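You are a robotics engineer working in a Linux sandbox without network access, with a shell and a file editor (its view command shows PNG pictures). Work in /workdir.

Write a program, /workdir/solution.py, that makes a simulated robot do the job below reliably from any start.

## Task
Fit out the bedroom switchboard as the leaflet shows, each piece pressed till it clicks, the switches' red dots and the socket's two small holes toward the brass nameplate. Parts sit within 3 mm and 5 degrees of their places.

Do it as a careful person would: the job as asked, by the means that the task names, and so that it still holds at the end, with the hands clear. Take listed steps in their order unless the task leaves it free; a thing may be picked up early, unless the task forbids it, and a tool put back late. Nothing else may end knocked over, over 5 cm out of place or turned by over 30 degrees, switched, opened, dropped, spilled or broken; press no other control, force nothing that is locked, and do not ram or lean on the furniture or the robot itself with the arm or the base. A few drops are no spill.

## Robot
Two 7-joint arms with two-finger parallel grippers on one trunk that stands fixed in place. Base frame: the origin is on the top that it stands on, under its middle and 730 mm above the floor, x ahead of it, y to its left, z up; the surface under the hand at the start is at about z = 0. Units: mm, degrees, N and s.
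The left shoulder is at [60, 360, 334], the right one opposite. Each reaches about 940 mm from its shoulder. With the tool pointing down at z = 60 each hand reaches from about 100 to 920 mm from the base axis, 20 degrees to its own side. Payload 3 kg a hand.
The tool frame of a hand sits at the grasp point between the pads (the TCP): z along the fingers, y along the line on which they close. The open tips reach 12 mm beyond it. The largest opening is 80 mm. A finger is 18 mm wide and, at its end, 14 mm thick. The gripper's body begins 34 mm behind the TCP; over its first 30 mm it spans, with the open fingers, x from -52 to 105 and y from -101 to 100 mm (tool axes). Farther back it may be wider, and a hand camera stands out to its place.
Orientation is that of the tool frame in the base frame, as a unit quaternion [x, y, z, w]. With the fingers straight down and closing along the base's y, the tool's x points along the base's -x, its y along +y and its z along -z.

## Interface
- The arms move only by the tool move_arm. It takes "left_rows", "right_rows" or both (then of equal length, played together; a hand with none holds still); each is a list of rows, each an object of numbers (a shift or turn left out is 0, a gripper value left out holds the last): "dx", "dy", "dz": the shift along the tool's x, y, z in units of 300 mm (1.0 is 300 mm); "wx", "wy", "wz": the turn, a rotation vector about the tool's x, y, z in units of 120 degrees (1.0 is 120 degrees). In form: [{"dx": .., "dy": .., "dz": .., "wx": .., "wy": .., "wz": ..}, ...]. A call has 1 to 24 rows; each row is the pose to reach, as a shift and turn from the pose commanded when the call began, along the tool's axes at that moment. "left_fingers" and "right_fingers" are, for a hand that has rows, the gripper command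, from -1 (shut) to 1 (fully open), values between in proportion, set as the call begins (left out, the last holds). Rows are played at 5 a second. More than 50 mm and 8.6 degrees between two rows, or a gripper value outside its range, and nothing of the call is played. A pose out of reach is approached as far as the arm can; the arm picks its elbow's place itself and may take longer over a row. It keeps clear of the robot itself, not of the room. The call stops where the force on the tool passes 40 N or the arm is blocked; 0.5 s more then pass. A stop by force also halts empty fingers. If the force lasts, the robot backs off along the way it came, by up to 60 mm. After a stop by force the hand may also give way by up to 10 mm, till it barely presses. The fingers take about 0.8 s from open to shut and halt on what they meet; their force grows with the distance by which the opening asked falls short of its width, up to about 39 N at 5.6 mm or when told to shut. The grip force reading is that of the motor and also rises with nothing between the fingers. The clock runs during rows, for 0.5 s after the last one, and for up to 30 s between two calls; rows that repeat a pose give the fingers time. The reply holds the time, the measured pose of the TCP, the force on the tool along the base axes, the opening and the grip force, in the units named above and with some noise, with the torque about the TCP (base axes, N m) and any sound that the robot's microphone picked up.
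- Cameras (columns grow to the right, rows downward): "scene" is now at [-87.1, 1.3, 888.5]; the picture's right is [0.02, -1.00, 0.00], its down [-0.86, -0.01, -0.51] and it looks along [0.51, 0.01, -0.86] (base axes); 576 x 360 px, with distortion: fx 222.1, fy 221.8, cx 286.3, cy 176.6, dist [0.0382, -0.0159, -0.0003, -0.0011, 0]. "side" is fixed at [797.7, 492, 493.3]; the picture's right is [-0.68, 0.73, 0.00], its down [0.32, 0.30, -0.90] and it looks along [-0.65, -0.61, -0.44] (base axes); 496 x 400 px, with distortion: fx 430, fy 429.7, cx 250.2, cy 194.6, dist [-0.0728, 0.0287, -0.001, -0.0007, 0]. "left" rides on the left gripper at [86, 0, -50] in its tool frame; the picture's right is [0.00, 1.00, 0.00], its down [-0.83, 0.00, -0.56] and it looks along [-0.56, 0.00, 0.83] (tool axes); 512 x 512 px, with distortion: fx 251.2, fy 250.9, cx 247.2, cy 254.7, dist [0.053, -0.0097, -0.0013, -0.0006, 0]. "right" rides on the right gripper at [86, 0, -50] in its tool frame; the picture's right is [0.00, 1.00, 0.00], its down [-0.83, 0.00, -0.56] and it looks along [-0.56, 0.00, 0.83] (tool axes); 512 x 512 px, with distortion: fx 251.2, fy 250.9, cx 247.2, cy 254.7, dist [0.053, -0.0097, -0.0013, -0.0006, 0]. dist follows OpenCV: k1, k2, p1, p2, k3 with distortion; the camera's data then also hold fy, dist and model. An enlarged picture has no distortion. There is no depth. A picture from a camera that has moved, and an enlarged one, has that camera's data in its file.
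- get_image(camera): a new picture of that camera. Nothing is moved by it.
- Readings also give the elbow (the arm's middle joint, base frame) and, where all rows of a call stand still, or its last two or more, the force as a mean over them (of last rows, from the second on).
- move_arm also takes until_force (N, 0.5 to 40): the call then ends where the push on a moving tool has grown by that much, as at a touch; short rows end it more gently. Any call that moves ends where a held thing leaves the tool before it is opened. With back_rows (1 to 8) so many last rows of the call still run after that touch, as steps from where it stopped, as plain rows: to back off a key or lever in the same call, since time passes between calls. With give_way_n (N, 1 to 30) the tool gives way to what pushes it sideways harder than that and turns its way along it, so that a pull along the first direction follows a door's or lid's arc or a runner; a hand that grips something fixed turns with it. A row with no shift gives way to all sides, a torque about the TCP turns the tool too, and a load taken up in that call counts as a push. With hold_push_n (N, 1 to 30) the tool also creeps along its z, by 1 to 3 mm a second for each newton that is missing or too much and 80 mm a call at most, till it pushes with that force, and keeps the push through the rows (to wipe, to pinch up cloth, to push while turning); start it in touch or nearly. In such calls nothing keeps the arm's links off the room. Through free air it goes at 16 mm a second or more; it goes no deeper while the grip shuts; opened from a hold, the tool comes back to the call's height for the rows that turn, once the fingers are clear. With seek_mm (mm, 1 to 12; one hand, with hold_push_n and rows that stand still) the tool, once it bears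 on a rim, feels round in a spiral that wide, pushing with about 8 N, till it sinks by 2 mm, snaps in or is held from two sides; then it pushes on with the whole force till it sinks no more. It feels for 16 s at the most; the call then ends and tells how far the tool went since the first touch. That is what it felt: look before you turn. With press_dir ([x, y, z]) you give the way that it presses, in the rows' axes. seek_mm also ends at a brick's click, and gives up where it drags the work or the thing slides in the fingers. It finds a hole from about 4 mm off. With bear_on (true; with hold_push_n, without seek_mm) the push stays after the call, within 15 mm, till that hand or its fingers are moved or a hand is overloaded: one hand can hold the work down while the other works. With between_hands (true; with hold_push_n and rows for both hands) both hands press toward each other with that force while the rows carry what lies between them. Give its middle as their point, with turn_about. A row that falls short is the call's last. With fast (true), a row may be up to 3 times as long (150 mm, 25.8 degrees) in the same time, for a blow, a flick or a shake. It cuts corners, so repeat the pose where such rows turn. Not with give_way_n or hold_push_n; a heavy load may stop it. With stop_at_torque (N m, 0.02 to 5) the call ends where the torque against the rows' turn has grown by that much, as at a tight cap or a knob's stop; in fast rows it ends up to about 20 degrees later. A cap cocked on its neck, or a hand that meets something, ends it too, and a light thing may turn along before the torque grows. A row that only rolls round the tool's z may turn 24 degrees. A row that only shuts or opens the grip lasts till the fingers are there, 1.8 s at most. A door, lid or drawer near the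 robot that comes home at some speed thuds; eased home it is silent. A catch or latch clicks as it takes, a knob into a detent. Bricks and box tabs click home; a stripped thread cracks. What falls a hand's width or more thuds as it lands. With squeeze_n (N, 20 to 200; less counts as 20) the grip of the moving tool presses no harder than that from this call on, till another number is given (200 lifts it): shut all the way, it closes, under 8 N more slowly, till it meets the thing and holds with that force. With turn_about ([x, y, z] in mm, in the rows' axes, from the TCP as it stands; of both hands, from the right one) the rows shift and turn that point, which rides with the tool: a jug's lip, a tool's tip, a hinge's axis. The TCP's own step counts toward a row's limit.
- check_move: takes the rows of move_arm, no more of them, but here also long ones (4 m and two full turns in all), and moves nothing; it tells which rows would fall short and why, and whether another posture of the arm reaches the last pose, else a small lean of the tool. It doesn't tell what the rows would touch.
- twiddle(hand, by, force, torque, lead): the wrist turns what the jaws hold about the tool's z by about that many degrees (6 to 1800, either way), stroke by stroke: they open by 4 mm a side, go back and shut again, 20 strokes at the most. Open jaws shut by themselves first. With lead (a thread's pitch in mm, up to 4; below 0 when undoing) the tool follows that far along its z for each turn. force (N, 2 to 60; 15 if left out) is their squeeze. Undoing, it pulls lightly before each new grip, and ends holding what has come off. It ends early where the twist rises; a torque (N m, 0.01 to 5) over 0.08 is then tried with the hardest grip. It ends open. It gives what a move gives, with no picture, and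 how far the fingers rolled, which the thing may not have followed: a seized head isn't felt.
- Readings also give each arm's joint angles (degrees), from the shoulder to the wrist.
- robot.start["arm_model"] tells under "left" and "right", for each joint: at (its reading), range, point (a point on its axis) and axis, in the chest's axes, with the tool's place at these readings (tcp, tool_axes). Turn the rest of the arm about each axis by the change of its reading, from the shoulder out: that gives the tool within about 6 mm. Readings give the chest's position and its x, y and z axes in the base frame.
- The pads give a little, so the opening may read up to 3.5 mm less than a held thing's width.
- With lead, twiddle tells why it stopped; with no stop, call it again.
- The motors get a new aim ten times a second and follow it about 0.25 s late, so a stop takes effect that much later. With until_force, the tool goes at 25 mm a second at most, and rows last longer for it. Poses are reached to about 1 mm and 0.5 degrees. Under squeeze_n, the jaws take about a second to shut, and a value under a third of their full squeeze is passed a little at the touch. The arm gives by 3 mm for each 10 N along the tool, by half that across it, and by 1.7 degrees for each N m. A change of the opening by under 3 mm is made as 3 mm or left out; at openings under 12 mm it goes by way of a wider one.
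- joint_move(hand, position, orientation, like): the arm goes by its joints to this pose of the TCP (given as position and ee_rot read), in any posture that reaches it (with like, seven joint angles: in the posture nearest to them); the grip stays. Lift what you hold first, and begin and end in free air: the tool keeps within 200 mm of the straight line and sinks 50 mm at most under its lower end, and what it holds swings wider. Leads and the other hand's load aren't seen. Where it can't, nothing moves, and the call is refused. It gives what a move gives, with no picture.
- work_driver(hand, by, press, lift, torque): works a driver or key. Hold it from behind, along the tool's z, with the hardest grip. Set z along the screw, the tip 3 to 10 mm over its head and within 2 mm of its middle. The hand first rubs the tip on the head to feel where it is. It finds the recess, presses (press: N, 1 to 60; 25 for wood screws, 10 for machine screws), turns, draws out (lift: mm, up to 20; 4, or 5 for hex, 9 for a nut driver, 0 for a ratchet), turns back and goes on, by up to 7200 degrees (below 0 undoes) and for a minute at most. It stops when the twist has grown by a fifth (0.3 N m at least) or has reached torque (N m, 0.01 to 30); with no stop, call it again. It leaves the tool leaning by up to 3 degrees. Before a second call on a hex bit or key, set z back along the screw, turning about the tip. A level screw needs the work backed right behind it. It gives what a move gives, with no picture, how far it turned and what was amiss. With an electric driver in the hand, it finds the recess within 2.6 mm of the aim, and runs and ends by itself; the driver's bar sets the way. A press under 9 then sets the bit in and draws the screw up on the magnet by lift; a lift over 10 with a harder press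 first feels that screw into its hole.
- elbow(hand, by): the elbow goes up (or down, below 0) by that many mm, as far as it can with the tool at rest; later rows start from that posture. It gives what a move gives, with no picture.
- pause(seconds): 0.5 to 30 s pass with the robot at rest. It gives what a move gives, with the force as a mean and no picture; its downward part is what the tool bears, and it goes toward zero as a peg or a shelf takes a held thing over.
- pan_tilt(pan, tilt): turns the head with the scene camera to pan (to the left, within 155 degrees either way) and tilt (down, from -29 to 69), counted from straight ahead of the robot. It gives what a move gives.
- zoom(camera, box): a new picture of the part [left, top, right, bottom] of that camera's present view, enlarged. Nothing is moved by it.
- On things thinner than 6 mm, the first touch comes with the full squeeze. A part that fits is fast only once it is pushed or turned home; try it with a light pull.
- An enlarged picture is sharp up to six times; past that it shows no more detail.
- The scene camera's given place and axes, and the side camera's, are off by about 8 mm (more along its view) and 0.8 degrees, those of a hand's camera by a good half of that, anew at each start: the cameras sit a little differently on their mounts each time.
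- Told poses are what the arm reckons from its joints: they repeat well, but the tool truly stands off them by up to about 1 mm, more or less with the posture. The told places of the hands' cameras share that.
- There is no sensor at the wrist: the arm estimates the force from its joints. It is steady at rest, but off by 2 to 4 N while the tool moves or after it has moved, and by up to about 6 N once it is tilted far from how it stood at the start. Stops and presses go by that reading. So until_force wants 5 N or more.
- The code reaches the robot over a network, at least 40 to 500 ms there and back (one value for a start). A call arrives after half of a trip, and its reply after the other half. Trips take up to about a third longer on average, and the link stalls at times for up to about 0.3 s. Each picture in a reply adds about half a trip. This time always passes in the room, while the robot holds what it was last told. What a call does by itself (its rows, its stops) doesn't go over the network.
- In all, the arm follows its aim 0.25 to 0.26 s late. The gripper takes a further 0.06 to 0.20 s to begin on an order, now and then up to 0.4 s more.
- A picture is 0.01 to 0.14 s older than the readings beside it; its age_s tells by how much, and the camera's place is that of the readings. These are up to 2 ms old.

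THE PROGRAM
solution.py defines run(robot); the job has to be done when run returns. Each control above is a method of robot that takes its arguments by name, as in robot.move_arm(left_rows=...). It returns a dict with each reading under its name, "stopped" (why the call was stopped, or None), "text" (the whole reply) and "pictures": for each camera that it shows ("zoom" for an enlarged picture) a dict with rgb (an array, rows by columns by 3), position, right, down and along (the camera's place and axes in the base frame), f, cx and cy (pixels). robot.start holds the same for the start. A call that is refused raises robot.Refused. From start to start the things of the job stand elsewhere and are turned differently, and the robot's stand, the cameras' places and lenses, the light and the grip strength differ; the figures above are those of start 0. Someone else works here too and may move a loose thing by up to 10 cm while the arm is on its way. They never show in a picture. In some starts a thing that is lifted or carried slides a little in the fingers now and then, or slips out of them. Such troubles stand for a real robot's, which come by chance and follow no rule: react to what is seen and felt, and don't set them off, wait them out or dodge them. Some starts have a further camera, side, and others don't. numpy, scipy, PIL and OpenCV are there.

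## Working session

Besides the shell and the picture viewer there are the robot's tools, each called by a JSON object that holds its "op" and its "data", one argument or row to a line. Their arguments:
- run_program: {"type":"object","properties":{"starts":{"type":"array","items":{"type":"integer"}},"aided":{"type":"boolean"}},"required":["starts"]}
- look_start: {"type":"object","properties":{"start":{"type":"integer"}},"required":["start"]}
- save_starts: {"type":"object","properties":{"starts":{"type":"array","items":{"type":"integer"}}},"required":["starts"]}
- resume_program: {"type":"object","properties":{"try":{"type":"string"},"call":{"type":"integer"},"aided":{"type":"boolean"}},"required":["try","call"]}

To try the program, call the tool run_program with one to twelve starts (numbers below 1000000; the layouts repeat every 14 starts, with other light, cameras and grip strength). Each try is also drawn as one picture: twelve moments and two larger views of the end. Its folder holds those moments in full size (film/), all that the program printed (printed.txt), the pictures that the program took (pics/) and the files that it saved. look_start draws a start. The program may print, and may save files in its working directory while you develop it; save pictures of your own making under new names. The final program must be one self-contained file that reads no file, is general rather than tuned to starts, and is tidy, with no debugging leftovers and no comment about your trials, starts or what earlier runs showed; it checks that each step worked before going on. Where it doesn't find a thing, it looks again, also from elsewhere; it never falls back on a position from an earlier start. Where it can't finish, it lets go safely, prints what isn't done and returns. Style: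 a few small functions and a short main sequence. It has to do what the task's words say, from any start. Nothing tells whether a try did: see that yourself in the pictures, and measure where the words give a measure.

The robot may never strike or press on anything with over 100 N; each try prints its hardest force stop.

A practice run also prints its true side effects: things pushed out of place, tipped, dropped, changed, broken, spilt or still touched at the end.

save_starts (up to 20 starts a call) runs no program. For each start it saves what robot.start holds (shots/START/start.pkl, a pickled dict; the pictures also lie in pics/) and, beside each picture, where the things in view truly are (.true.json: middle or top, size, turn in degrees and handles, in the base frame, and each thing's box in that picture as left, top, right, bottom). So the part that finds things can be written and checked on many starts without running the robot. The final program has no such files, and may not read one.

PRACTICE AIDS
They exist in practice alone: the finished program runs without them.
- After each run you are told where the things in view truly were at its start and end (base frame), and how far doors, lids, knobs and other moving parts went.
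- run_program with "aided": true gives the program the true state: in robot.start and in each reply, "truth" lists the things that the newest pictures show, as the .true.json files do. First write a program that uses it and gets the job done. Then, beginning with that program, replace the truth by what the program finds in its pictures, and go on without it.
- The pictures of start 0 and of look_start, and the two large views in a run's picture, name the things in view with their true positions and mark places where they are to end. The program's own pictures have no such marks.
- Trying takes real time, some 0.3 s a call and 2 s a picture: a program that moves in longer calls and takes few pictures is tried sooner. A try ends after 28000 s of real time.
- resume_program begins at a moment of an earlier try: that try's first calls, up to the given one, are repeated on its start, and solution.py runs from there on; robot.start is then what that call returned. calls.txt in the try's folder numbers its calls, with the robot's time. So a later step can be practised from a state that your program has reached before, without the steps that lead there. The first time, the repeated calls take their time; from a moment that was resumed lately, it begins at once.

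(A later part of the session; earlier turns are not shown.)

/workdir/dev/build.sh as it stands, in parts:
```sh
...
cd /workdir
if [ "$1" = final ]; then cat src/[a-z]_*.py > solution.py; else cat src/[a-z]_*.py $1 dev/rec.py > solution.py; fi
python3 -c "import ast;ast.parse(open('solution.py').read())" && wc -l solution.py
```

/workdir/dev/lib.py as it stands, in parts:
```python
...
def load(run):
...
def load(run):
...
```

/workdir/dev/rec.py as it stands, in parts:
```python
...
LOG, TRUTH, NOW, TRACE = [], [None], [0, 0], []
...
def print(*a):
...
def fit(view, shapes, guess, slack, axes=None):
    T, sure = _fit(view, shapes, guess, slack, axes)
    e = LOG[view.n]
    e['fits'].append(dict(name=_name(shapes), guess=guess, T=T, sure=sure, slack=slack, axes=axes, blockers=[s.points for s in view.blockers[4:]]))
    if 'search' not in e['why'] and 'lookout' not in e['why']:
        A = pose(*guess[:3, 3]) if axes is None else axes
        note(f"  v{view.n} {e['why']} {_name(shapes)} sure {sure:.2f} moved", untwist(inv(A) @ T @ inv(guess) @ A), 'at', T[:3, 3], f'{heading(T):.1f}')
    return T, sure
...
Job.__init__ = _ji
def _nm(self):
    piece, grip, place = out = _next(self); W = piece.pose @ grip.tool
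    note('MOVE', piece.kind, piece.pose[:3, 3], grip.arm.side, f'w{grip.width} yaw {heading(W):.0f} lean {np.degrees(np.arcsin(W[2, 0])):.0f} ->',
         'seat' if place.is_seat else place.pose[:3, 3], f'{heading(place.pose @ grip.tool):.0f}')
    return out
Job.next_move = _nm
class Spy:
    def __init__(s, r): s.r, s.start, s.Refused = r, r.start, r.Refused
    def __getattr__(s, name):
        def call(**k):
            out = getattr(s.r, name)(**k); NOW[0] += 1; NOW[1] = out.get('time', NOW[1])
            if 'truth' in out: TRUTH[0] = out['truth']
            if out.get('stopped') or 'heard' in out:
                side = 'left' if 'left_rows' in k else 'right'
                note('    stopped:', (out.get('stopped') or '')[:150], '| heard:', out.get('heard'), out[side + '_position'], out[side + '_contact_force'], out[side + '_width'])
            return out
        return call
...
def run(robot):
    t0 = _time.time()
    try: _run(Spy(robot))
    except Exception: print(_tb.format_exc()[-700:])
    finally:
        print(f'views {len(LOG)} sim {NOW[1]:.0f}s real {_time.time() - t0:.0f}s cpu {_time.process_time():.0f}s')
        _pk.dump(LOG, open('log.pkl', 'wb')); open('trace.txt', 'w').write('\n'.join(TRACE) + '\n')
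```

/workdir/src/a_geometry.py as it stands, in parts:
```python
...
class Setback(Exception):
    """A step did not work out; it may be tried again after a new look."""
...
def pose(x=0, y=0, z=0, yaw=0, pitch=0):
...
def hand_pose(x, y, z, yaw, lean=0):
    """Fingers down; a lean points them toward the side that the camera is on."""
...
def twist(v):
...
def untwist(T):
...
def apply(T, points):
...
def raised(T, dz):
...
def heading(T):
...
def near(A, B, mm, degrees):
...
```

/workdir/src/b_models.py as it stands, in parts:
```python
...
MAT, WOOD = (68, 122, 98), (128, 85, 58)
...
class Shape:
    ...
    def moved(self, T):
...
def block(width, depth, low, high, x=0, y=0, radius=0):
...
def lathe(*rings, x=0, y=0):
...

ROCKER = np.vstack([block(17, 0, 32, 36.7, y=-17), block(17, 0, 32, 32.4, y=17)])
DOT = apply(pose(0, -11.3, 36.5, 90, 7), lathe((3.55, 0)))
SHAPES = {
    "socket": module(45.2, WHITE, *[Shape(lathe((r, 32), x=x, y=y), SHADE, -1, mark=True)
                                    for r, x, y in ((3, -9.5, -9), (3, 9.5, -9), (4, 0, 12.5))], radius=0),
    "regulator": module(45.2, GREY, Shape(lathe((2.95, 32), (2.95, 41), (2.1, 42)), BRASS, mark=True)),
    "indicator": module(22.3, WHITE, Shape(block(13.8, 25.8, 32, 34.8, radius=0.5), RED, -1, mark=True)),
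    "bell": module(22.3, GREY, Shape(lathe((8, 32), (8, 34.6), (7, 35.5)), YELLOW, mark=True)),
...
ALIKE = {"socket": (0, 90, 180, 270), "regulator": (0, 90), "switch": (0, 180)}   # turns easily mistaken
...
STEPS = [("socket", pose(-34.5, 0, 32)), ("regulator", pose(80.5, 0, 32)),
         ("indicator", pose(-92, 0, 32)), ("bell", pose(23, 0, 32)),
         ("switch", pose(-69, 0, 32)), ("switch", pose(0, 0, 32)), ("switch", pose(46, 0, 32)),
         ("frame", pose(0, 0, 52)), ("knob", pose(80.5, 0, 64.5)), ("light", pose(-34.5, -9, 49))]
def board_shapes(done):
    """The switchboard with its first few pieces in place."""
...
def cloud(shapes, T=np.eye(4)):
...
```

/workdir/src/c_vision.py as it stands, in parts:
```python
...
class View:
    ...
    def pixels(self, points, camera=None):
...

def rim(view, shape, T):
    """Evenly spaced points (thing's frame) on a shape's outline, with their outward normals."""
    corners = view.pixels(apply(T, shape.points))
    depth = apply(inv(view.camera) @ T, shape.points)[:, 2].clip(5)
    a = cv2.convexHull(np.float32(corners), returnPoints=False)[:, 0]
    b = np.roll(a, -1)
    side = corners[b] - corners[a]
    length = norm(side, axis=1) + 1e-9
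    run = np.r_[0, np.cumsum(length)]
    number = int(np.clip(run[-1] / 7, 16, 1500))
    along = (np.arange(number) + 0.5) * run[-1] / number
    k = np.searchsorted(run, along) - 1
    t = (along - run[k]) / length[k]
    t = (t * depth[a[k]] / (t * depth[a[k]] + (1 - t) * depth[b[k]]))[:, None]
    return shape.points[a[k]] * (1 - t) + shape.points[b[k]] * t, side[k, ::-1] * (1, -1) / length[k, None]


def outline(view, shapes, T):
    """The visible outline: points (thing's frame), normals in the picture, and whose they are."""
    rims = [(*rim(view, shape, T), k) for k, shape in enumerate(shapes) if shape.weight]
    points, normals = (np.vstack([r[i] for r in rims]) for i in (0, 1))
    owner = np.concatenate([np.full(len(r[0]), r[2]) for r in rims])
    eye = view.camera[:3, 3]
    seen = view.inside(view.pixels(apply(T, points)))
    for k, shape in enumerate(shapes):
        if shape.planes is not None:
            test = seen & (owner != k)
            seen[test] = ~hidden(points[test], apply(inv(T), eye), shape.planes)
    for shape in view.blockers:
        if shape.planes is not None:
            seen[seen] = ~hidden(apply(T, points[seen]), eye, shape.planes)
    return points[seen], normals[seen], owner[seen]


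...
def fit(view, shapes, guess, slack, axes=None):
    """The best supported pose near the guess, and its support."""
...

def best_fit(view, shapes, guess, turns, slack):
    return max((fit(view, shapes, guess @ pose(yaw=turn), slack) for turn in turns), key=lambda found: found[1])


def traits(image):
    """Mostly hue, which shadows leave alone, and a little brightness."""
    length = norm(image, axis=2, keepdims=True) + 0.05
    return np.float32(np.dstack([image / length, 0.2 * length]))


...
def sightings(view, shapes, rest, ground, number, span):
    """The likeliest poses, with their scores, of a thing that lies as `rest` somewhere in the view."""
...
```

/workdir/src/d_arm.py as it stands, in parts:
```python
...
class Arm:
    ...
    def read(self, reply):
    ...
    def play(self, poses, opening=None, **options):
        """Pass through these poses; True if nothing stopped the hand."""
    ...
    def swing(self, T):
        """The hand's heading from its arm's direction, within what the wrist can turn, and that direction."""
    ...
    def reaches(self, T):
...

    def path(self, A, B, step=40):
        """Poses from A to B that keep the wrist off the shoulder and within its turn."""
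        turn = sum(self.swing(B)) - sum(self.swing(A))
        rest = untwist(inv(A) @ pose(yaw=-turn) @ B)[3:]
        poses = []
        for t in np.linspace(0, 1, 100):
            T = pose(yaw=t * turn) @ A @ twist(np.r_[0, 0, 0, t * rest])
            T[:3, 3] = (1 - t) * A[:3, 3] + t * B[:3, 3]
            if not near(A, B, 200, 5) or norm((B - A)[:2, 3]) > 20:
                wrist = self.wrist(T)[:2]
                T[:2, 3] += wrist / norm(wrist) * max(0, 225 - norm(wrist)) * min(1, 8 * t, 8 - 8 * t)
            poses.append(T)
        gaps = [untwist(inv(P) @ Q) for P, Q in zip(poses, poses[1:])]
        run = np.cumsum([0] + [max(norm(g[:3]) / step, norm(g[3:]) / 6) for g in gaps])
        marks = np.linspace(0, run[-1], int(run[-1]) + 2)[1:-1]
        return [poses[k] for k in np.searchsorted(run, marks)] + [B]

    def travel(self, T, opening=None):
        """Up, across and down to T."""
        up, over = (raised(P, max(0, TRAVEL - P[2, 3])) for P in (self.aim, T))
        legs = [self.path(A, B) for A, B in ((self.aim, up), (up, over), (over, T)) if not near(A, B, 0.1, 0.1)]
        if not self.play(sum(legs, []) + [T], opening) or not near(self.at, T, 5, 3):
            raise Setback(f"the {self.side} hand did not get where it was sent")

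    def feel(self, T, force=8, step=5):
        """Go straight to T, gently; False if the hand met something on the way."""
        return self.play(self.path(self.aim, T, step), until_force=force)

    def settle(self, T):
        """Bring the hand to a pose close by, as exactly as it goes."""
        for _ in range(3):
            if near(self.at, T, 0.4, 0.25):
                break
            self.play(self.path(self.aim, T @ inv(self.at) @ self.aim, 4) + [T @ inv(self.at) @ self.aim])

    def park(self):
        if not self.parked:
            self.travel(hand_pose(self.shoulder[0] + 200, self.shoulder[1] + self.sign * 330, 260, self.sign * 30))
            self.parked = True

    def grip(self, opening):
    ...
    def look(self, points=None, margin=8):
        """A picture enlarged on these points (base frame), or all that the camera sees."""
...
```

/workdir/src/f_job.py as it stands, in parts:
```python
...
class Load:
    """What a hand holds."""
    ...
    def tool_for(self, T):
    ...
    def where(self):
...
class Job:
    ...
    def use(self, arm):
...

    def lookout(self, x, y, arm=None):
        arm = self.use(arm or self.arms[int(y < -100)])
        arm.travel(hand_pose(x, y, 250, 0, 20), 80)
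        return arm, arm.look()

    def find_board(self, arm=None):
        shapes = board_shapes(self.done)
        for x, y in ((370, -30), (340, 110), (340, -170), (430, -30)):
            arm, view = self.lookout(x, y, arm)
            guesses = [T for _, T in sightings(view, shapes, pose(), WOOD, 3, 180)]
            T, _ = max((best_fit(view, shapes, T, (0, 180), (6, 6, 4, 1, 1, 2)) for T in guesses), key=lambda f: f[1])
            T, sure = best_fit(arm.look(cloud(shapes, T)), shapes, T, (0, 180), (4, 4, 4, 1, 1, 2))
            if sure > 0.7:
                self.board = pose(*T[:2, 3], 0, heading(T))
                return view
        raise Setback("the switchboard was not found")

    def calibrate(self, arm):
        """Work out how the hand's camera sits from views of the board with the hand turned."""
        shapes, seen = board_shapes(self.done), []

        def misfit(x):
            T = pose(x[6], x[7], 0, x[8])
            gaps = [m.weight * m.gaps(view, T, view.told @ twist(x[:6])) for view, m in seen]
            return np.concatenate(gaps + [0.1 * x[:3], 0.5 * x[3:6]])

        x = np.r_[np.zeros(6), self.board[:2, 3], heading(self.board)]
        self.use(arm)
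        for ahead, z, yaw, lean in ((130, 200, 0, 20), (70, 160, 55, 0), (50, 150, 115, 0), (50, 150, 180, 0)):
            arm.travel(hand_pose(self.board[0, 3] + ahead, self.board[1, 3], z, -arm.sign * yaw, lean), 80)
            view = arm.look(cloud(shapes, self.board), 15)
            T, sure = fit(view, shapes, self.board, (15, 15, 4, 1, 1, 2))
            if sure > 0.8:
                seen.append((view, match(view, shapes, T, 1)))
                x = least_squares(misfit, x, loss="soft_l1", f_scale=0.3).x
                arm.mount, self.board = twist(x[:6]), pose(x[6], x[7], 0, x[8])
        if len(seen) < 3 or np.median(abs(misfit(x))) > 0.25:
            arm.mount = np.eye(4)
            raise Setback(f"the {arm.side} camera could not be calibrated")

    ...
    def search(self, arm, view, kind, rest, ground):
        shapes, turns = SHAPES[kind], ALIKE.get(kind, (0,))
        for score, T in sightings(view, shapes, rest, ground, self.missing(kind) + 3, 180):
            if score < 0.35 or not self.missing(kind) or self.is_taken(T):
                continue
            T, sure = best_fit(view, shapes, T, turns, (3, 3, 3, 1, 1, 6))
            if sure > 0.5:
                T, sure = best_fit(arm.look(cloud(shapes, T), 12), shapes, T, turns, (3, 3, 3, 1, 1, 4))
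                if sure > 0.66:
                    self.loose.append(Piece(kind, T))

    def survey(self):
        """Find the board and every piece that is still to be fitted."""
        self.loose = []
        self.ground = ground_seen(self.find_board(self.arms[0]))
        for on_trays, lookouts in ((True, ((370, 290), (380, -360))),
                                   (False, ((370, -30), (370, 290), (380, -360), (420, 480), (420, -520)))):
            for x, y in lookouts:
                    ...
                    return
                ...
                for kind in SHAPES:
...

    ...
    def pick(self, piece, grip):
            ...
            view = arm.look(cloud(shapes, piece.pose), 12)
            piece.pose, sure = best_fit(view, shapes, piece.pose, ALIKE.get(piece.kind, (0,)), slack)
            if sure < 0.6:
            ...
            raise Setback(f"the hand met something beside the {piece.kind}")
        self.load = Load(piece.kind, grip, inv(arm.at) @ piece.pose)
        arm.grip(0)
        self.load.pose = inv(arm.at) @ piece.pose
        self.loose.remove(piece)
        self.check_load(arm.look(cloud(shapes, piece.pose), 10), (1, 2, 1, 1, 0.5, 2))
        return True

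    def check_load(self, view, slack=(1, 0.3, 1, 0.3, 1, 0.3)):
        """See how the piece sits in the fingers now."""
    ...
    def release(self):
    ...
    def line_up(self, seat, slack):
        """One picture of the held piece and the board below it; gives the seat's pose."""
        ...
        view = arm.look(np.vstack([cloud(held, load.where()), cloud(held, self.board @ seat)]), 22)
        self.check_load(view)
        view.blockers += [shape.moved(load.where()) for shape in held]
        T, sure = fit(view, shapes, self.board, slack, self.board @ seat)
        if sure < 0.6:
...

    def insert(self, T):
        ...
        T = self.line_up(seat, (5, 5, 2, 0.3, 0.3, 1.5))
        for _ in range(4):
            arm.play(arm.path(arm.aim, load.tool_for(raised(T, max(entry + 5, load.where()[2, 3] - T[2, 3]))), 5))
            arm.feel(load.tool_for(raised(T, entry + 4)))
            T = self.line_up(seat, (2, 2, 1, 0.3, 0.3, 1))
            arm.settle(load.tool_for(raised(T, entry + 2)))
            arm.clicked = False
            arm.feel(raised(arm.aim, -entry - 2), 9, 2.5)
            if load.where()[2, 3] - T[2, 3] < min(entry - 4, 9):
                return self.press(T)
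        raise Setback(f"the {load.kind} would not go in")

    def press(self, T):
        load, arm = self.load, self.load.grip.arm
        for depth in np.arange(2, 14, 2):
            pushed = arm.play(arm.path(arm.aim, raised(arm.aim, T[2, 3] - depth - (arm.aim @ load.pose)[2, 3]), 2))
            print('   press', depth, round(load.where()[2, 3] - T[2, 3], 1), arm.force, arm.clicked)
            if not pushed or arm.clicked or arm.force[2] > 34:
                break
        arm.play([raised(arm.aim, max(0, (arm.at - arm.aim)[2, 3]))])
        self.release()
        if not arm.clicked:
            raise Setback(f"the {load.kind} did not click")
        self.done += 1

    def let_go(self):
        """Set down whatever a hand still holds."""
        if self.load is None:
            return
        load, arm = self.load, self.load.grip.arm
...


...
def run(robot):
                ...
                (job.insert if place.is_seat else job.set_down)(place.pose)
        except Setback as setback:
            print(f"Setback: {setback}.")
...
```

View /workdir/pics/a.png

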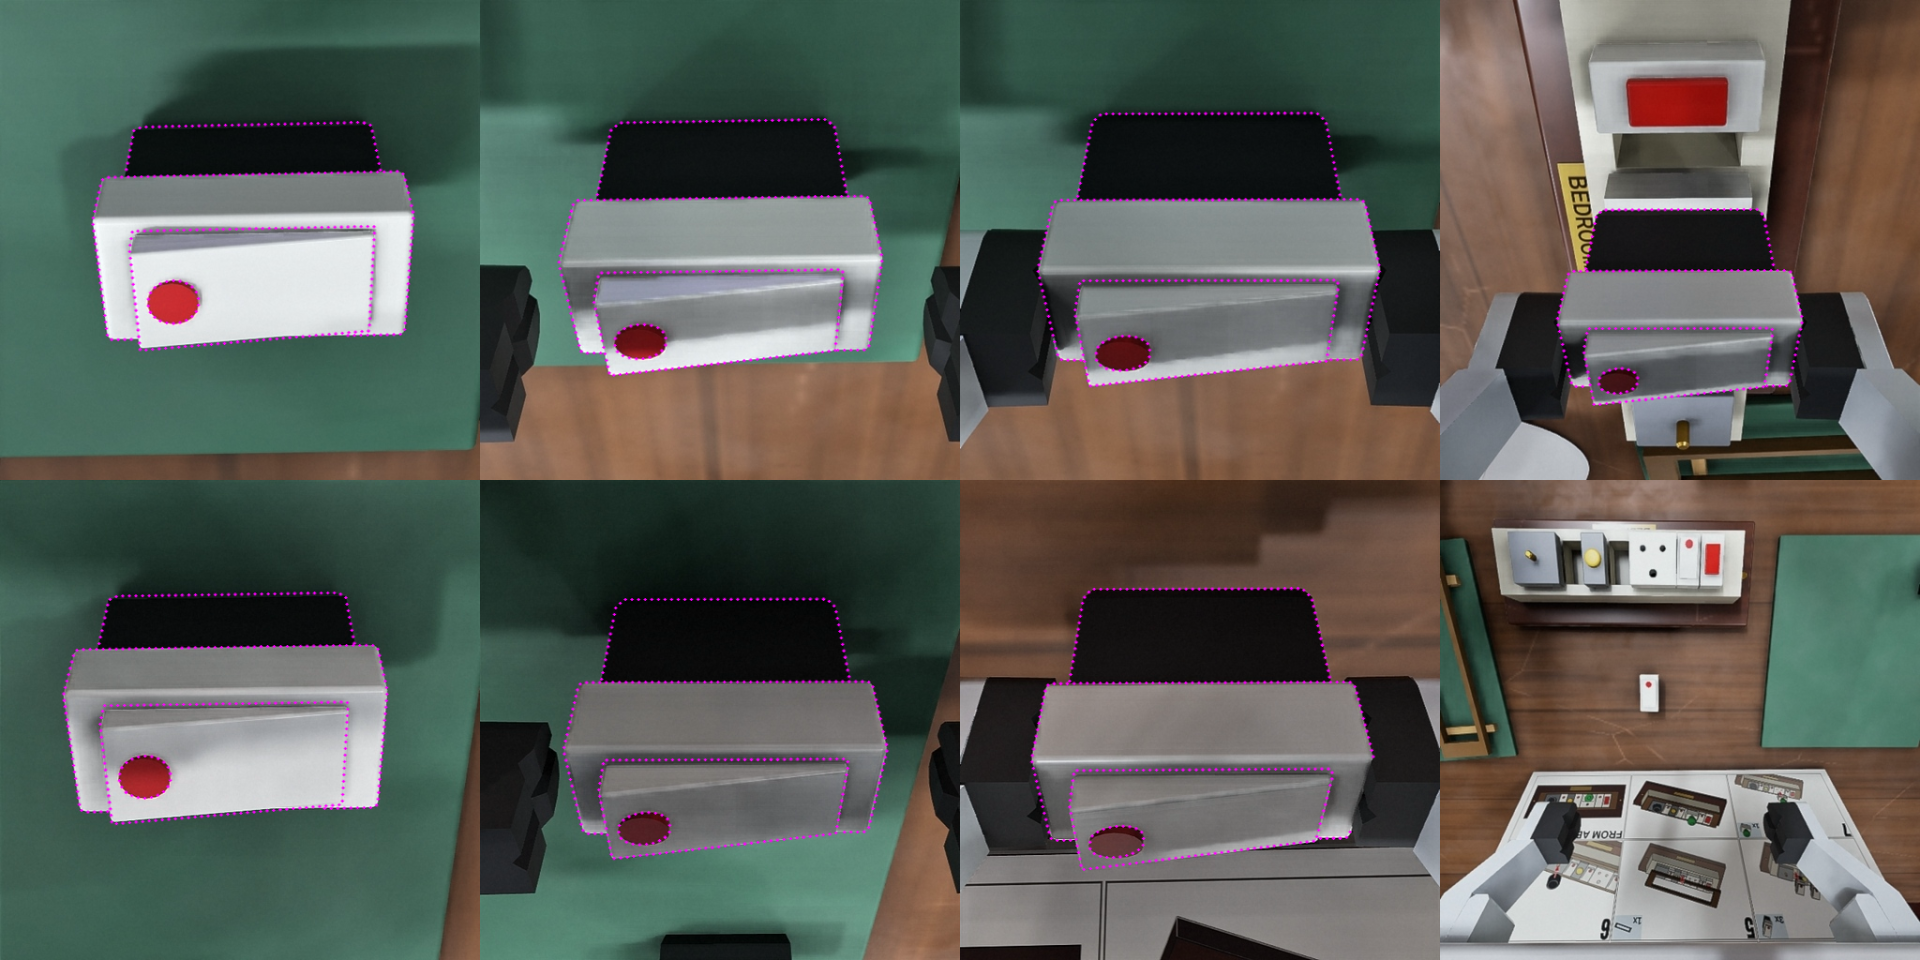

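```bash
cd /workdir && grep -h "stopped: st" runs/009_start0/trace.txt | sed 's/stopped: stopped in//; s/the force on.*| heard//' | head -14; python3 - <<'EOF'
exec(open('/workdir/dev/lib.py').read())
L=load('009_start0')
for i in (36,41,46,55,56,61,97):
    e=L[i]; P=e['fits'][0]['T']; B=e['fits'][-1]['T']; k=int(e['fits'][-1]['name'][5:])
    S=B@STEPS[k][1]; print(i,'tcp',e['at'][:3,3],'piece in seat frame',untwist(inv(S)@P)[:3],'tilt',np.degrees((inv(S)@P)[2,:2]),'hold',(inv(e['at'])@P)[:3,3], 'seat',S[:3,3])
EOF
```

```text
[77 t181]      row 9 (right hand): : None [211.6, -50.3, 66.3] [2.4, -0.5, 2.2] 44.3
[98 t220]      row 9 (left hand): : None [208.8, -165.6, 68.1] [-1.4, -0.8, 2.4] 44.3
[121 t254]      row 9 (left hand): : None [210.5, 8.8, 74.5] [-1.8, 1.9, -1.3] 44.3
[140 t292]      row 5 (right hand): : None [342.2, -60.4, 29.3] [2.2, -0.5, 0.5] 44.3
[159 t328]      row 6 (left hand): : None [209.8, -106.7, 79.4] [-0.9, 1.0, -1.0] 44.3
[166 t337]      row 9 (left hand): : None [209.5, -106.5, 73.3] [-0.4, 1.1, 1.7] 44.3
[187 t370]      row 8 (left hand): : None [210.2, -14.6, 71.7] [-2.9, 0.4, -0.1] 44.3
[205 t408]      row 3 (right hand): : None [341.4, -60.5, 28.9] [0.5, -1.6, 0.6] 44.3
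[224 t445]      row 3 (left hand): : None [209.0, -85.6, 87.2] [-2.0, 0.7, 2.2] 44.3
[230 t452]      row 3 (left hand): : None [208.4, -84.9, 87.3] [-0.7, -0.7, 2.1] 44.3
[237 t460]      row 3 (left hand): : None [209.5, -84.0, 87.2] [-0.8, -0.8, 2.5] 44.3
[244 t468]      row 2 (left hand): : None [208.7, -83.9, 87.3] [0.4, 0.4, 1.5] 44.3
[246 t473]      row 9 (left hand): : None [344.7, -61.9, 37.3] [-0.6, -0.8, 2.4] 44.3
[298 t608]      row 9 (left hand): : None [209.7, -82.1, 72.0] [-1.2, 0.5, 1.3] 44.3
36 tcp [211.1 -50.3  88.3] piece in seat frame [-0.22 -0.14 23.58] tilt [-0.13 -0.23] hold [ 0.66  0.1  32.91] seat [210.58 -50.41  31.81]
41 tcp [ 206.4 -165.3   88.1] piece in seat frame [-0.12 -2.5  21.77] tilt [0.3  0.21] hold [-3.15  0.14 34.02] seat [ 209.24 -163.79   32.21]
46 tcp [210.6   8.2  94. ] piece in seat frame [-0.23  0.64 25.05] tilt [ 0.6  -0.28] hold [-0.49  0.16 36.7 ] seat [210.41   7.82  32.25]
55 tcp [ 208.  -106.5   90.8] piece in seat frame [-0.34 -1.18 23.66] tilt [0.01 0.7 ] hold [ 0.26  0.2  34.8 ] seat [ 209.73 -106.87   32.35]
56 tcp [ 209.6 -106.6   91.4] piece in seat frame [ 0.15  0.4  24.49] tilt [-0.26  0.07] hold [-0.24  0.08 34.67] seat [ 209.23 -106.74   32.24]
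61 tcp [209.9 -14.4  90.1] piece in seat frame [-0.75 -0.23 24.3 ] tilt [0.15 0.13] hold [ 0.43  0.36 33.57] seat [210.22 -14.88  32.23]
97 tcp [209.3 -82.7  91. ] piece in seat frame [ 0.3  -0.03 24.47] tilt [-0.14 -0.06] hold [ 0.04  0.19 34.04] seat [209.38 -82.14  32.49]
```

```bash
cd /workdir && python3 - <<'EOF'
def sub(path, old, new):
    s=open(path).read(); assert s.count(old)==1,(path,old,s.count(old)); open(path,'w').write(s.replace(old,new))
def between(path,a,b,new):
    s=open(path).read(); i=s.index(a); j=s.index(b,i); open(path,'w').write(s[:i]+new+s[j:])
between('src/b_models.py','ROCKER =','SHAPES = {','''ROCKER = np.vstack([block(18, 0, 32, 36.4, y=-16.9), block(18, 0, 32, 32.9, y=16.9)])
DOT = apply(pose(0, -11.4, 37.1, 90, 6), lathe((3.55, 0), (3.55, -0.7)))
''')
between('src/c_vision.py','def rim(','def outline(','''def rim(view, shape, T):
    """Evenly spaced points (thing's frame) on a shape's outline, with their outward normals."""
    ahead = apply(inv(view.camera) @ T, shape.points)[:, 2] - 15
    if ahead.max() < 5:
        return np.zeros((0, 3)), np.zeros((0, 2))
    a, b = np.nonzero((ahead[:, None] > 0) & (ahead < 0))
    t = (ahead[a] / (ahead[a] - ahead[b]))[:, None]
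    points = np.vstack([shape.points[ahead > 0], shape.points[a] * (1 - t) + shape.points[b] * t])
    corners, depth = view.pixels(apply(T, points)), apply(inv(view.camera) @ T, points)[:, 2]
    a = cv2.convexHull(np.float32(corners), returnPoints=False)[:, 0]
    b = np.roll(a, -1)
    side = corners[b] - corners[a]
    length = norm(side, axis=1) + 1e-9
    run = np.r_[0, np.cumsum(length)]
    number = int(np.clip(run[-1] / 7, 16, 1500))
    along = (np.arange(number) + 0.5) * run[-1] / number
    k = np.searchsorted(run, along) - 1
    t = (along - run[k]) / length[k]
    t = (t * depth[a[k]] / (t * depth[a[k]] + (1 - t) * depth[b[k]]))[:, None]
    return points[a[k]] * (1 - t) + points[b[k]] * t, side[k, ::-1] * (1, -1) / length[k, None]


''')
between('src/c_vision.py','def best_fit(','def traits(','''def best_fit(view, shapes, guesses, turns, slack):
    """The best of the fits from several guesses, each tried at several turns."""
    best = None, -1
    for guess, turn in product(guesses, turns):
        best = max(best, fit(view, shapes, guess @ pose(yaw=turn), slack), key=lambda found: found[1])
        if best[1] > 0.93:
            break
    return best


''')
between('src/d_arm.py','    def path(','    def travel(','''    def path(self, A, B, step=40):
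        """Poses from A to B that keep the wrist off the shoulder and within its turn."""
        turn = sum(self.swing(B)) - sum(self.swing(A))
        rest = untwist(inv(A) @ pose(yaw=-turn) @ B)[3:]

        def on_way(t):
            T = pose(yaw=t * turn) @ A @ twist(np.r_[0, 0, 0, t * rest])
            T[:3, 3] = (1 - t) * A[:3, 3] + t * B[:3, 3]
            wrist = self.wrist(T)[:2]
            room = min(norm(self.wrist(A)[:2]), norm(self.wrist(B)[:2]), 230)
            T[:2, 3] += wrist / norm(wrist) * max(0, room - norm(wrist))
            return T

        times = np.linspace(0, 1, 60)
        poses = [on_way(t) for t in times]
        gaps = [untwist(inv(P) @ Q) for P, Q in zip(poses, poses[1:])]
        run = np.cumsum([0] + [max(norm(g[:3]) / step, norm(g[3:]) / 7) for g in gaps])
        marks = np.linspace(0, run[-1], int(run[-1]) + 2)[1:-1]
        return [on_way(t) for t in np.interp(marks, run, times)] + [B]

''')
between('src/d_arm.py','    def feel(','    def park(','''    def feel(self, T, force=8, step=5):
        """Go straight to T, gently; False if the hand met something on the way."""
        return self.play(self.path(self.aim, T, step) + [T], until_force=force)

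    def settle(self, T):
        """Bring the hand to a pose close by, as exactly as it goes."""
        self.play(self.path(self.aim, T, 4) + [T] * 2)
        for _ in range(3):
            if not near(self.at, T, 0.5, 0.3):
                aim = T @ inv(self.at) @ self.aim
                self.play(self.path(self.aim, aim, 4) + [aim])

''')
p='src/f_job.py'
between(p,'    def find_board(','    def calibrate(','''    def find_board(self):
        shapes = board_shapes(self.done)
        for x, y in ((370, -30), (340, 110), (340, -170), (430, -30)):
            arm, view = self.lookout(x, y)
            slack, sure = (6, 6, 4, 1, 1, 2), 0
            if self.board is not None:
                T, sure = fit(view, shapes, self.board, slack)
            if sure < 0.85:
                guesses = [T for _, T in sightings(view, shapes, pose(), WOOD, 3, 360)]
                T, sure = best_fit(view, shapes, guesses, (0, 180), slack)
                T, sure = best_fit(arm.look(cloud(shapes, T)), shapes, [T], (0, 180), slack)
            if sure > 0.7:
                self.board = pose(*T[:2, 3], 0, heading(T))
                return view
        raise Setback("the switchboard was not found")

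''')
sub(p,"self.find_board(self.arms[0])","self.find_board()")
sub(p,'''    def lookout(self, x, y, arm=None):
        arm = self.use(arm or self.arms[int(y < -100)])''','''    def lookout(self, x, y):
        arm = self.use(self.arms[int(y < -100)])''')
sub(p,"best_fit(view, shapes, T, turns, (3, 3, 3, 1, 1, 6))","best_fit(view, shapes, [T], turns, (3, 3, 3, 1, 1, 6))")
sub(p,"12), shapes, T, turns, (3, 3, 3, 1, 1, 4))","12), shapes, [T], turns, (3, 3, 3, 1, 1, 4))")
sub(p,"best_fit(view, shapes, piece.pose, ALIKE","best_fit(view, shapes, [piece.pose], ALIKE")
sub(p,'''        self.load = Load(piece.kind, grip, inv(arm.at) @ piece.pose)
        arm.grip(0)
        self.load.pose = inv(arm.at) @ piece.pose
        self.loose.remove(piece)
        self.check_load(arm.look(cloud(shapes, piece.pose), 10), (1, 2, 1, 1, 0.5, 2))
''','''        if not near(arm.at, piece.pose @ grip.tool, 1, 1):
            arm.settle(piece.pose @ grip.tool)
        arm.grip(0)
        held = inv(arm.at) @ piece.pose
        self.load = Load(piece.kind, grip, pose(y=-(held @ grip.tool)[1, 3]) @ held)
        self.loose.remove(piece)
        self.check_load(arm.look(cloud(shapes, piece.pose), 10), (1, 1, 1, 1, 0.5, 2))
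''')
sub(p,'''        self.check_load(view)
        view.blockers += [shape.moved(load.where()) for shape in held]
''','''        fingers = view.blockers
        view.blockers = fingers + [shape.moved(self.board) for shape in shapes]
        self.check_load(view)
        view.blockers = fingers + [shape.moved(load.where()) for shape in held]
''')
between(p,"        for _ in range(4):\n            arm.play(arm.path(arm.aim, load.tool_for","    def let_go(",'''        for _ in range(4):
            arm.play(arm.path(arm.aim, load.tool_for(raised(T, max(entry + 5, load.where()[2, 3] - T[2, 3]))), 5))
            arm.feel(load.tool_for(raised(T, entry + 4)))
            T = self.line_up(seat, (2, 2, 1, 0.3, 0.3, 1))
            arm.settle(load.tool_for(raised(T, entry + 2)))
            arm.clicked = False
            print('   entry', untwist(inv(T) @ load.where()))
            arm.feel(raised(arm.aim, -entry - 2), 10, 2)
            print('   in', untwist(inv(T) @ load.where()))
            if load.where()[2, 3] - T[2, 3] < entry - 3:
                return self.press(T)
        raise Setback(f"the {load.kind} would not go in")

    def press(self, T):
        load, arm = self.load, self.load.grip.arm
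        while not arm.clicked and (arm.aim @ load.pose)[2, 3] > T[2, 3] - 18:
            pushed = arm.play([raised(arm.aim, -dz) for dz in (1, 2, 2)])
            print('   press', round(load.where()[2, 3] - T[2, 3], 1), arm.force, arm.clicked)
            if not pushed:
                break
        arm.play([raised(arm.aim, max(0, (arm.at - arm.aim)[2, 3]))])
        self.release()
        arm.look(cloud(SHAPES[load.kind], T), 25)
        if not arm.clicked:
            raise Setback(f"the {load.kind} did not click")
        self.done += 1

''')
sub(p,"except Setback as setback:","except (Setback, robot.Refused) as setback:")
sub('dev/rec.py',"class Spy:",'''ERR, SNAPS = [], []
_play = Arm.play
def _rec_play(self, poses, opening=None, **o):
    before = self.aim; ok = _play(self, poses, opening, **o)
    ERR.append(dict(call=NOW[0], side=self.side, before=before, aim=self.aim, at=self.at, ok=ok, n=len(poses), force=self.force, options=o, why='/'.join(f.name for f in _tb.extract_stack()[-3:-1])))
    return ok
Arm.play = _rec_play
class Spy:''')
sub('dev/rec.py',"def _nm(self):\n","def _nm(self):\n    SNAPS.append(dict(call=NOW[0], done=self.done, board=self.board, loose=[(p.kind, p.pose) for p in self.loose], ground=np.float16(self.ground),\n                      arms=[{k: v for k, v in a.__dict__.items() if k != 'robot'} for a in self.arms]))\n")
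sub('dev/rec.py',"_pk.dump(LOG, open('log.pkl', 'wb'));","_pk.dump(LOG, open('log.pkl', 'wb')); _pk.dump((ERR, SNAPS), open('state.pkl', 'wb'));")
sub('dev/rec.py',"(out.get('stopped') or '')[:150]","(out.get('stopped') or '').replace('the force on the tool changed by as much as was asked', 'TOUCH').split('; the commanded')[0][11:150]")
sub('dev/rec.py',"for s in view.blockers[4:]]","for s in view.blockers[4:] if s.planes is not None]")
EOF
dev/build.sh; python3 - <<'EOF'
exec(open('/workdir/dev/lib.py').read())
class R: pass
r=R(); r.start=pickle.load(open('/workdir/shots/0/start.pkl','rb')); rng=np.random.default_rng(0); worst=np.zeros(2)
for side in ('left','right'):
    a=Arm(r,side); n=0
    while n<150:
        P=[hand_pose(rng.uniform(170,450),rng.uniform(-650,650),rng.uniform(135,260),rng.uniform(0,360),rng.uniform(-30,55)) for _ in range(2)]
        if all(a.reaches(T) for T in P):
            n+=1; ps=[P[0]]+a.path(*P)
            g=np.array([untwist(inv(x)@y) for x,y in zip(ps,ps[1:])]); worst=np.maximum(worst,[norm(g[:,:3],axis=1).max(),norm(g[:,3:],axis=1).max()])
print(worst)
EOF
```

```text
1022 solution.py
[41.23  7.  ]
```

```bash
cd /workdir && ls src dev runs && wc -l src/* && cat src/a_geometry.py src/b_models.py
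```

```text
dev:
base.py
build.sh
collect.py
core0.py
leaf.py
lib.py
m1.py
m2.py
m3.py
mount006.npy
mount007.npy
mounts008.pkl
ortho.py
plan_test.py
rec.py
sheet.py
show.py
t1.py
t10.py
t2.py
t3.py
t4.py
t5.py
t6.py
t7.py
t8.py
t9.py

runs:
002_start9
003_start0
004_start13
005_start0
006_start0
007_start0
008_start1
008_start11
008_start4
008_start6
009_start0

src:
a_geometry.py
b_models.py
c_vision.py
d_arm.py
e_plan.py
f_job.py
   64 src/a_geometry.py
   95 src/b_models.py
  236 src/c_vision.py
  126 src/d_arm.py
  132 src/e_plan.py
  300 src/f_job.py
  953 total
"""Fit out the bedroom switchboard as its leaflet shows.

Every thing is a set of convex shapes whose outline is fitted to the edges in the
hand cameras' pictures. A piece goes straight to its seat where one hand reaches
both, else by way of a free spot on the table. Lengths are in mm, angles in degrees.
"""
from dataclasses import dataclass
from heapq import heappop, heappush
from itertools import count, product

import cv2
import numpy as np
from numpy.linalg import inv, norm
from scipy.optimize import least_squares
from scipy.spatial import ConvexHull
from scipy.spatial.transform import Rotation


class Setback(Exception):
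    """A step did not work out; it may be tried again after a new look."""


# ---------------------------------------------------------------- poses (4 x 4)

def rigid(rotation, position):
    T = np.eye(4)
    T[:3, :3], T[:3, 3] = rotation.as_matrix(), position
    return T


def pose(x=0, y=0, z=0, yaw=0, pitch=0):
    return rigid(Rotation.from_euler("ZY", [yaw, pitch], degrees=True), (x, y, z))


def hand_pose(x, y, z, yaw, lean=0):
    """Fingers down; a lean points them toward the side that the camera is on."""
    return pose(x, y, z, yaw, 180 + lean)


def twist(v):
    return rigid(Rotation.from_rotvec(v[3:6], degrees=True), v[:3])


def untwist(T):
    return np.r_[T[:3, 3], Rotation.from_matrix(T[:3, :3]).as_rotvec(degrees=True)]


def apply(T, points):
    return np.asarray(points, float) @ T[:3, :3].T + T[:3, 3]


def raised(T, dz):
    return pose(z=dz) @ T


def heading(T):
    return np.degrees(np.arctan2(-T[0, 1], T[1, 1]))


def near(A, B, mm, degrees):
    gap = untwist(inv(A) @ B)
    return norm(gap[:3]) <= mm and norm(gap[3:]) <= degrees


# ---------------------------------------------------------------- the things

WHITE, GREY, BLACK = (225, 225, 225), (120, 120, 138), (22, 23, 26)
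RED, YELLOW, BRASS = (210, 32, 32), (222, 188, 45), (175, 135, 45)
CREAM, SHADE, COAL = (226, 223, 203), (108, 106, 94), (48, 48, 56)
BROWN, MAHOGANY, GREEN = (118, 80, 46), (66, 32, 30), (30, 135, 50)
MAT, WOOD = (68, 122, 98), (128, 85, 58)


@dataclass(eq=False)
class Shape:
    """A convex solid or a flat patch."""
    points: np.ndarray
    colour: tuple
    shade: int = 0          # +1: brighter than what lies round it, -1: darker
    weight: float = 1.0     # how far its outline is trusted
    mark: bool = False      # tells its thing from others, so it has to be seen

    def __post_init__(self):
        flat = np.linalg.matrix_rank(self.points - self.points[0], 1e-3) < 3
        self.planes = None if flat else np.unique(ConvexHull(self.points).equations.round(4), axis=0)

    def moved(self, T):
        return Shape(apply(T, self.points), self.colour, self.shade, self.weight)


def block(width, depth, low, high, x=0, y=0, radius=0):
    corners = np.array(list(product((-1, 1), repeat=3)))[:, None]
    ball = np.array([d for d in product(range(3), repeat=3) if 1 in d], float)
    ball = radius * ball / norm(ball, axis=1)[:, None] if radius else np.zeros((1, 3))
    half = np.array([width, depth, high - low]) / 2 - radius
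    return (corners * (half + ball)).reshape(-1, 3) + (x, y, (low + high) / 2)


def lathe(*rings, x=0, y=0):
    a = np.linspace(0, 2 * np.pi, 24, endpoint=False)
    return np.vstack([np.c_[x + r * np.cos(a), y + r * np.sin(a), 0 * a + z] for r, z in rings])


def module(width, colour, *features, radius=1):
    body = np.vstack([block(width - 3.6, 38.7, 3, 20), block(width - 5.6, 36.7, 0, 0)])
    flange = Shape(block(width, 45, 20, 32, radius=radius), colour, int(colour == WHITE), mark=True)
    return [Shape(body, BLACK, -1), flange, *features]


def frame_bar(axis, side):
    """One of the cover frame's four bars, with the lead-in on its lower inner edge."""
    outer, inner = np.array([125, 30]), (104.2, 23.5)
    section = [(outer[axis], 0), (outer[axis], 9), (inner[axis], 9), (inner[axis], 3), (inner[axis] + 1, 0)]
    points = np.array([(side * a, end * outer[1 - axis], z) for a, z in section for end in (-1, 1)], float)
    return Shape(points[:, (axis, 1 - axis, 2)], BROWN, mark=True)


ROCKER = np.vstack([block(18, 0, 32, 36.4, y=-16.9), block(18, 0, 32, 32.9, y=16.9)])
DOT = apply(pose(0, -11.4, 37.1, 90, 6), lathe((3.55, 0), (3.55, -0.7)))
SHAPES = {
    "socket": module(45.2, WHITE, *[Shape(lathe((r, 32), x=x, y=y), SHADE, -1, mark=True)
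                                    for r, x, y in ((3, -9.5, -9), (3, 9.5, -9), (4, 0, 12.5))], radius=0),
    "regulator": module(45.2, GREY, Shape(lathe((2.95, 32), (2.95, 41), (2.1, 42)), BRASS, mark=True)),
    "indicator": module(22.3, WHITE, Shape(block(13.8, 25.8, 32, 34.8, radius=0.5), RED, -1, mark=True)),
    "bell": module(22.3, GREY, Shape(lathe((8, 32), (8, 34.6), (7, 35.5)), YELLOW, mark=True)),
    "switch": module(22.3, WHITE, Shape(ROCKER, WHITE, weight=0), Shape(DOT, RED, -1, mark=True)),
    "frame": [frame_bar(axis, side) for axis in (0, 1) for side in (-1, 1)],
    "knob": [Shape(lathe((14.9, 0), (14.9, 14), (10, 17)), COAL, -1, mark=True)],
    "light": [*[Shape(lathe((1.5, 0), (2.45, 2), (2.45, 15), x=x), BRASS, weight=0.3) for x in (-9.5, 9.5)],
              Shape(block(36.2, 24.2, 15, 37, radius=3.1), WHITE, 1, mark=True),
              Shape(lathe((7.5, 37), (13.3, 52), (13, 59.5), (5, 67)), GREEN, weight=0.5, mark=True)],
}

ALIKE = {"socket": (0, 90, 180, 270), "regulator": (0, 90), "switch": (0, 180)}   # turns easily mistaken
SAME = {"socket": (0,), "switch": (0,), "knob": range(0, 360, 30)}                # turns that fit (else 0, 180)
STAND = {"frame": 8, "light": 3}                                                  # how high their holders lift them

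# The leaflet's steps: what goes where on the board (x along it, -y toward the nameplate).
STEPS = [("socket", pose(-34.5, 0, 32)), ("regulator", pose(80.5, 0, 32)),
         ("indicator", pose(-92, 0, 32)), ("bell", pose(23, 0, 32)),
         ("switch", pose(-69, 0, 32)), ("switch", pose(0, 0, 32)), ("switch", pose(46, 0, 32)),
         ("frame", pose(0, 0, 52)), ("knob", pose(80.5, 0, 64.5)), ("light", pose(-34.5, -9, 49))]


def board_shapes(done):
    """The switchboard with its first few pieces in place."""
    shapes = [Shape(block(290, 110, 0, 18), MAHOGANY, weight=0),
              Shape(block(70, 14, 18.8, 18.8, y=-42.5), YELLOW, 1),
              Shape(block(250, 60, 18, 52), CREAM, 1)]
    for kind, seat in STEPS[done:7]:
        width = np.ptp(SHAPES[kind][0].points[:, 0]) + 1
        shapes.append(Shape(block(width, 39.7, 52, 52, x=seat[0, 3]), SHADE, -1))
    return shapes + [shape.moved(seat) for kind, seat in STEPS[:done] for shape in SHAPES[kind]]


def cloud(shapes, T=np.eye(4)):
    return apply(T, np.vstack([shape.points for shape in shapes]))
```

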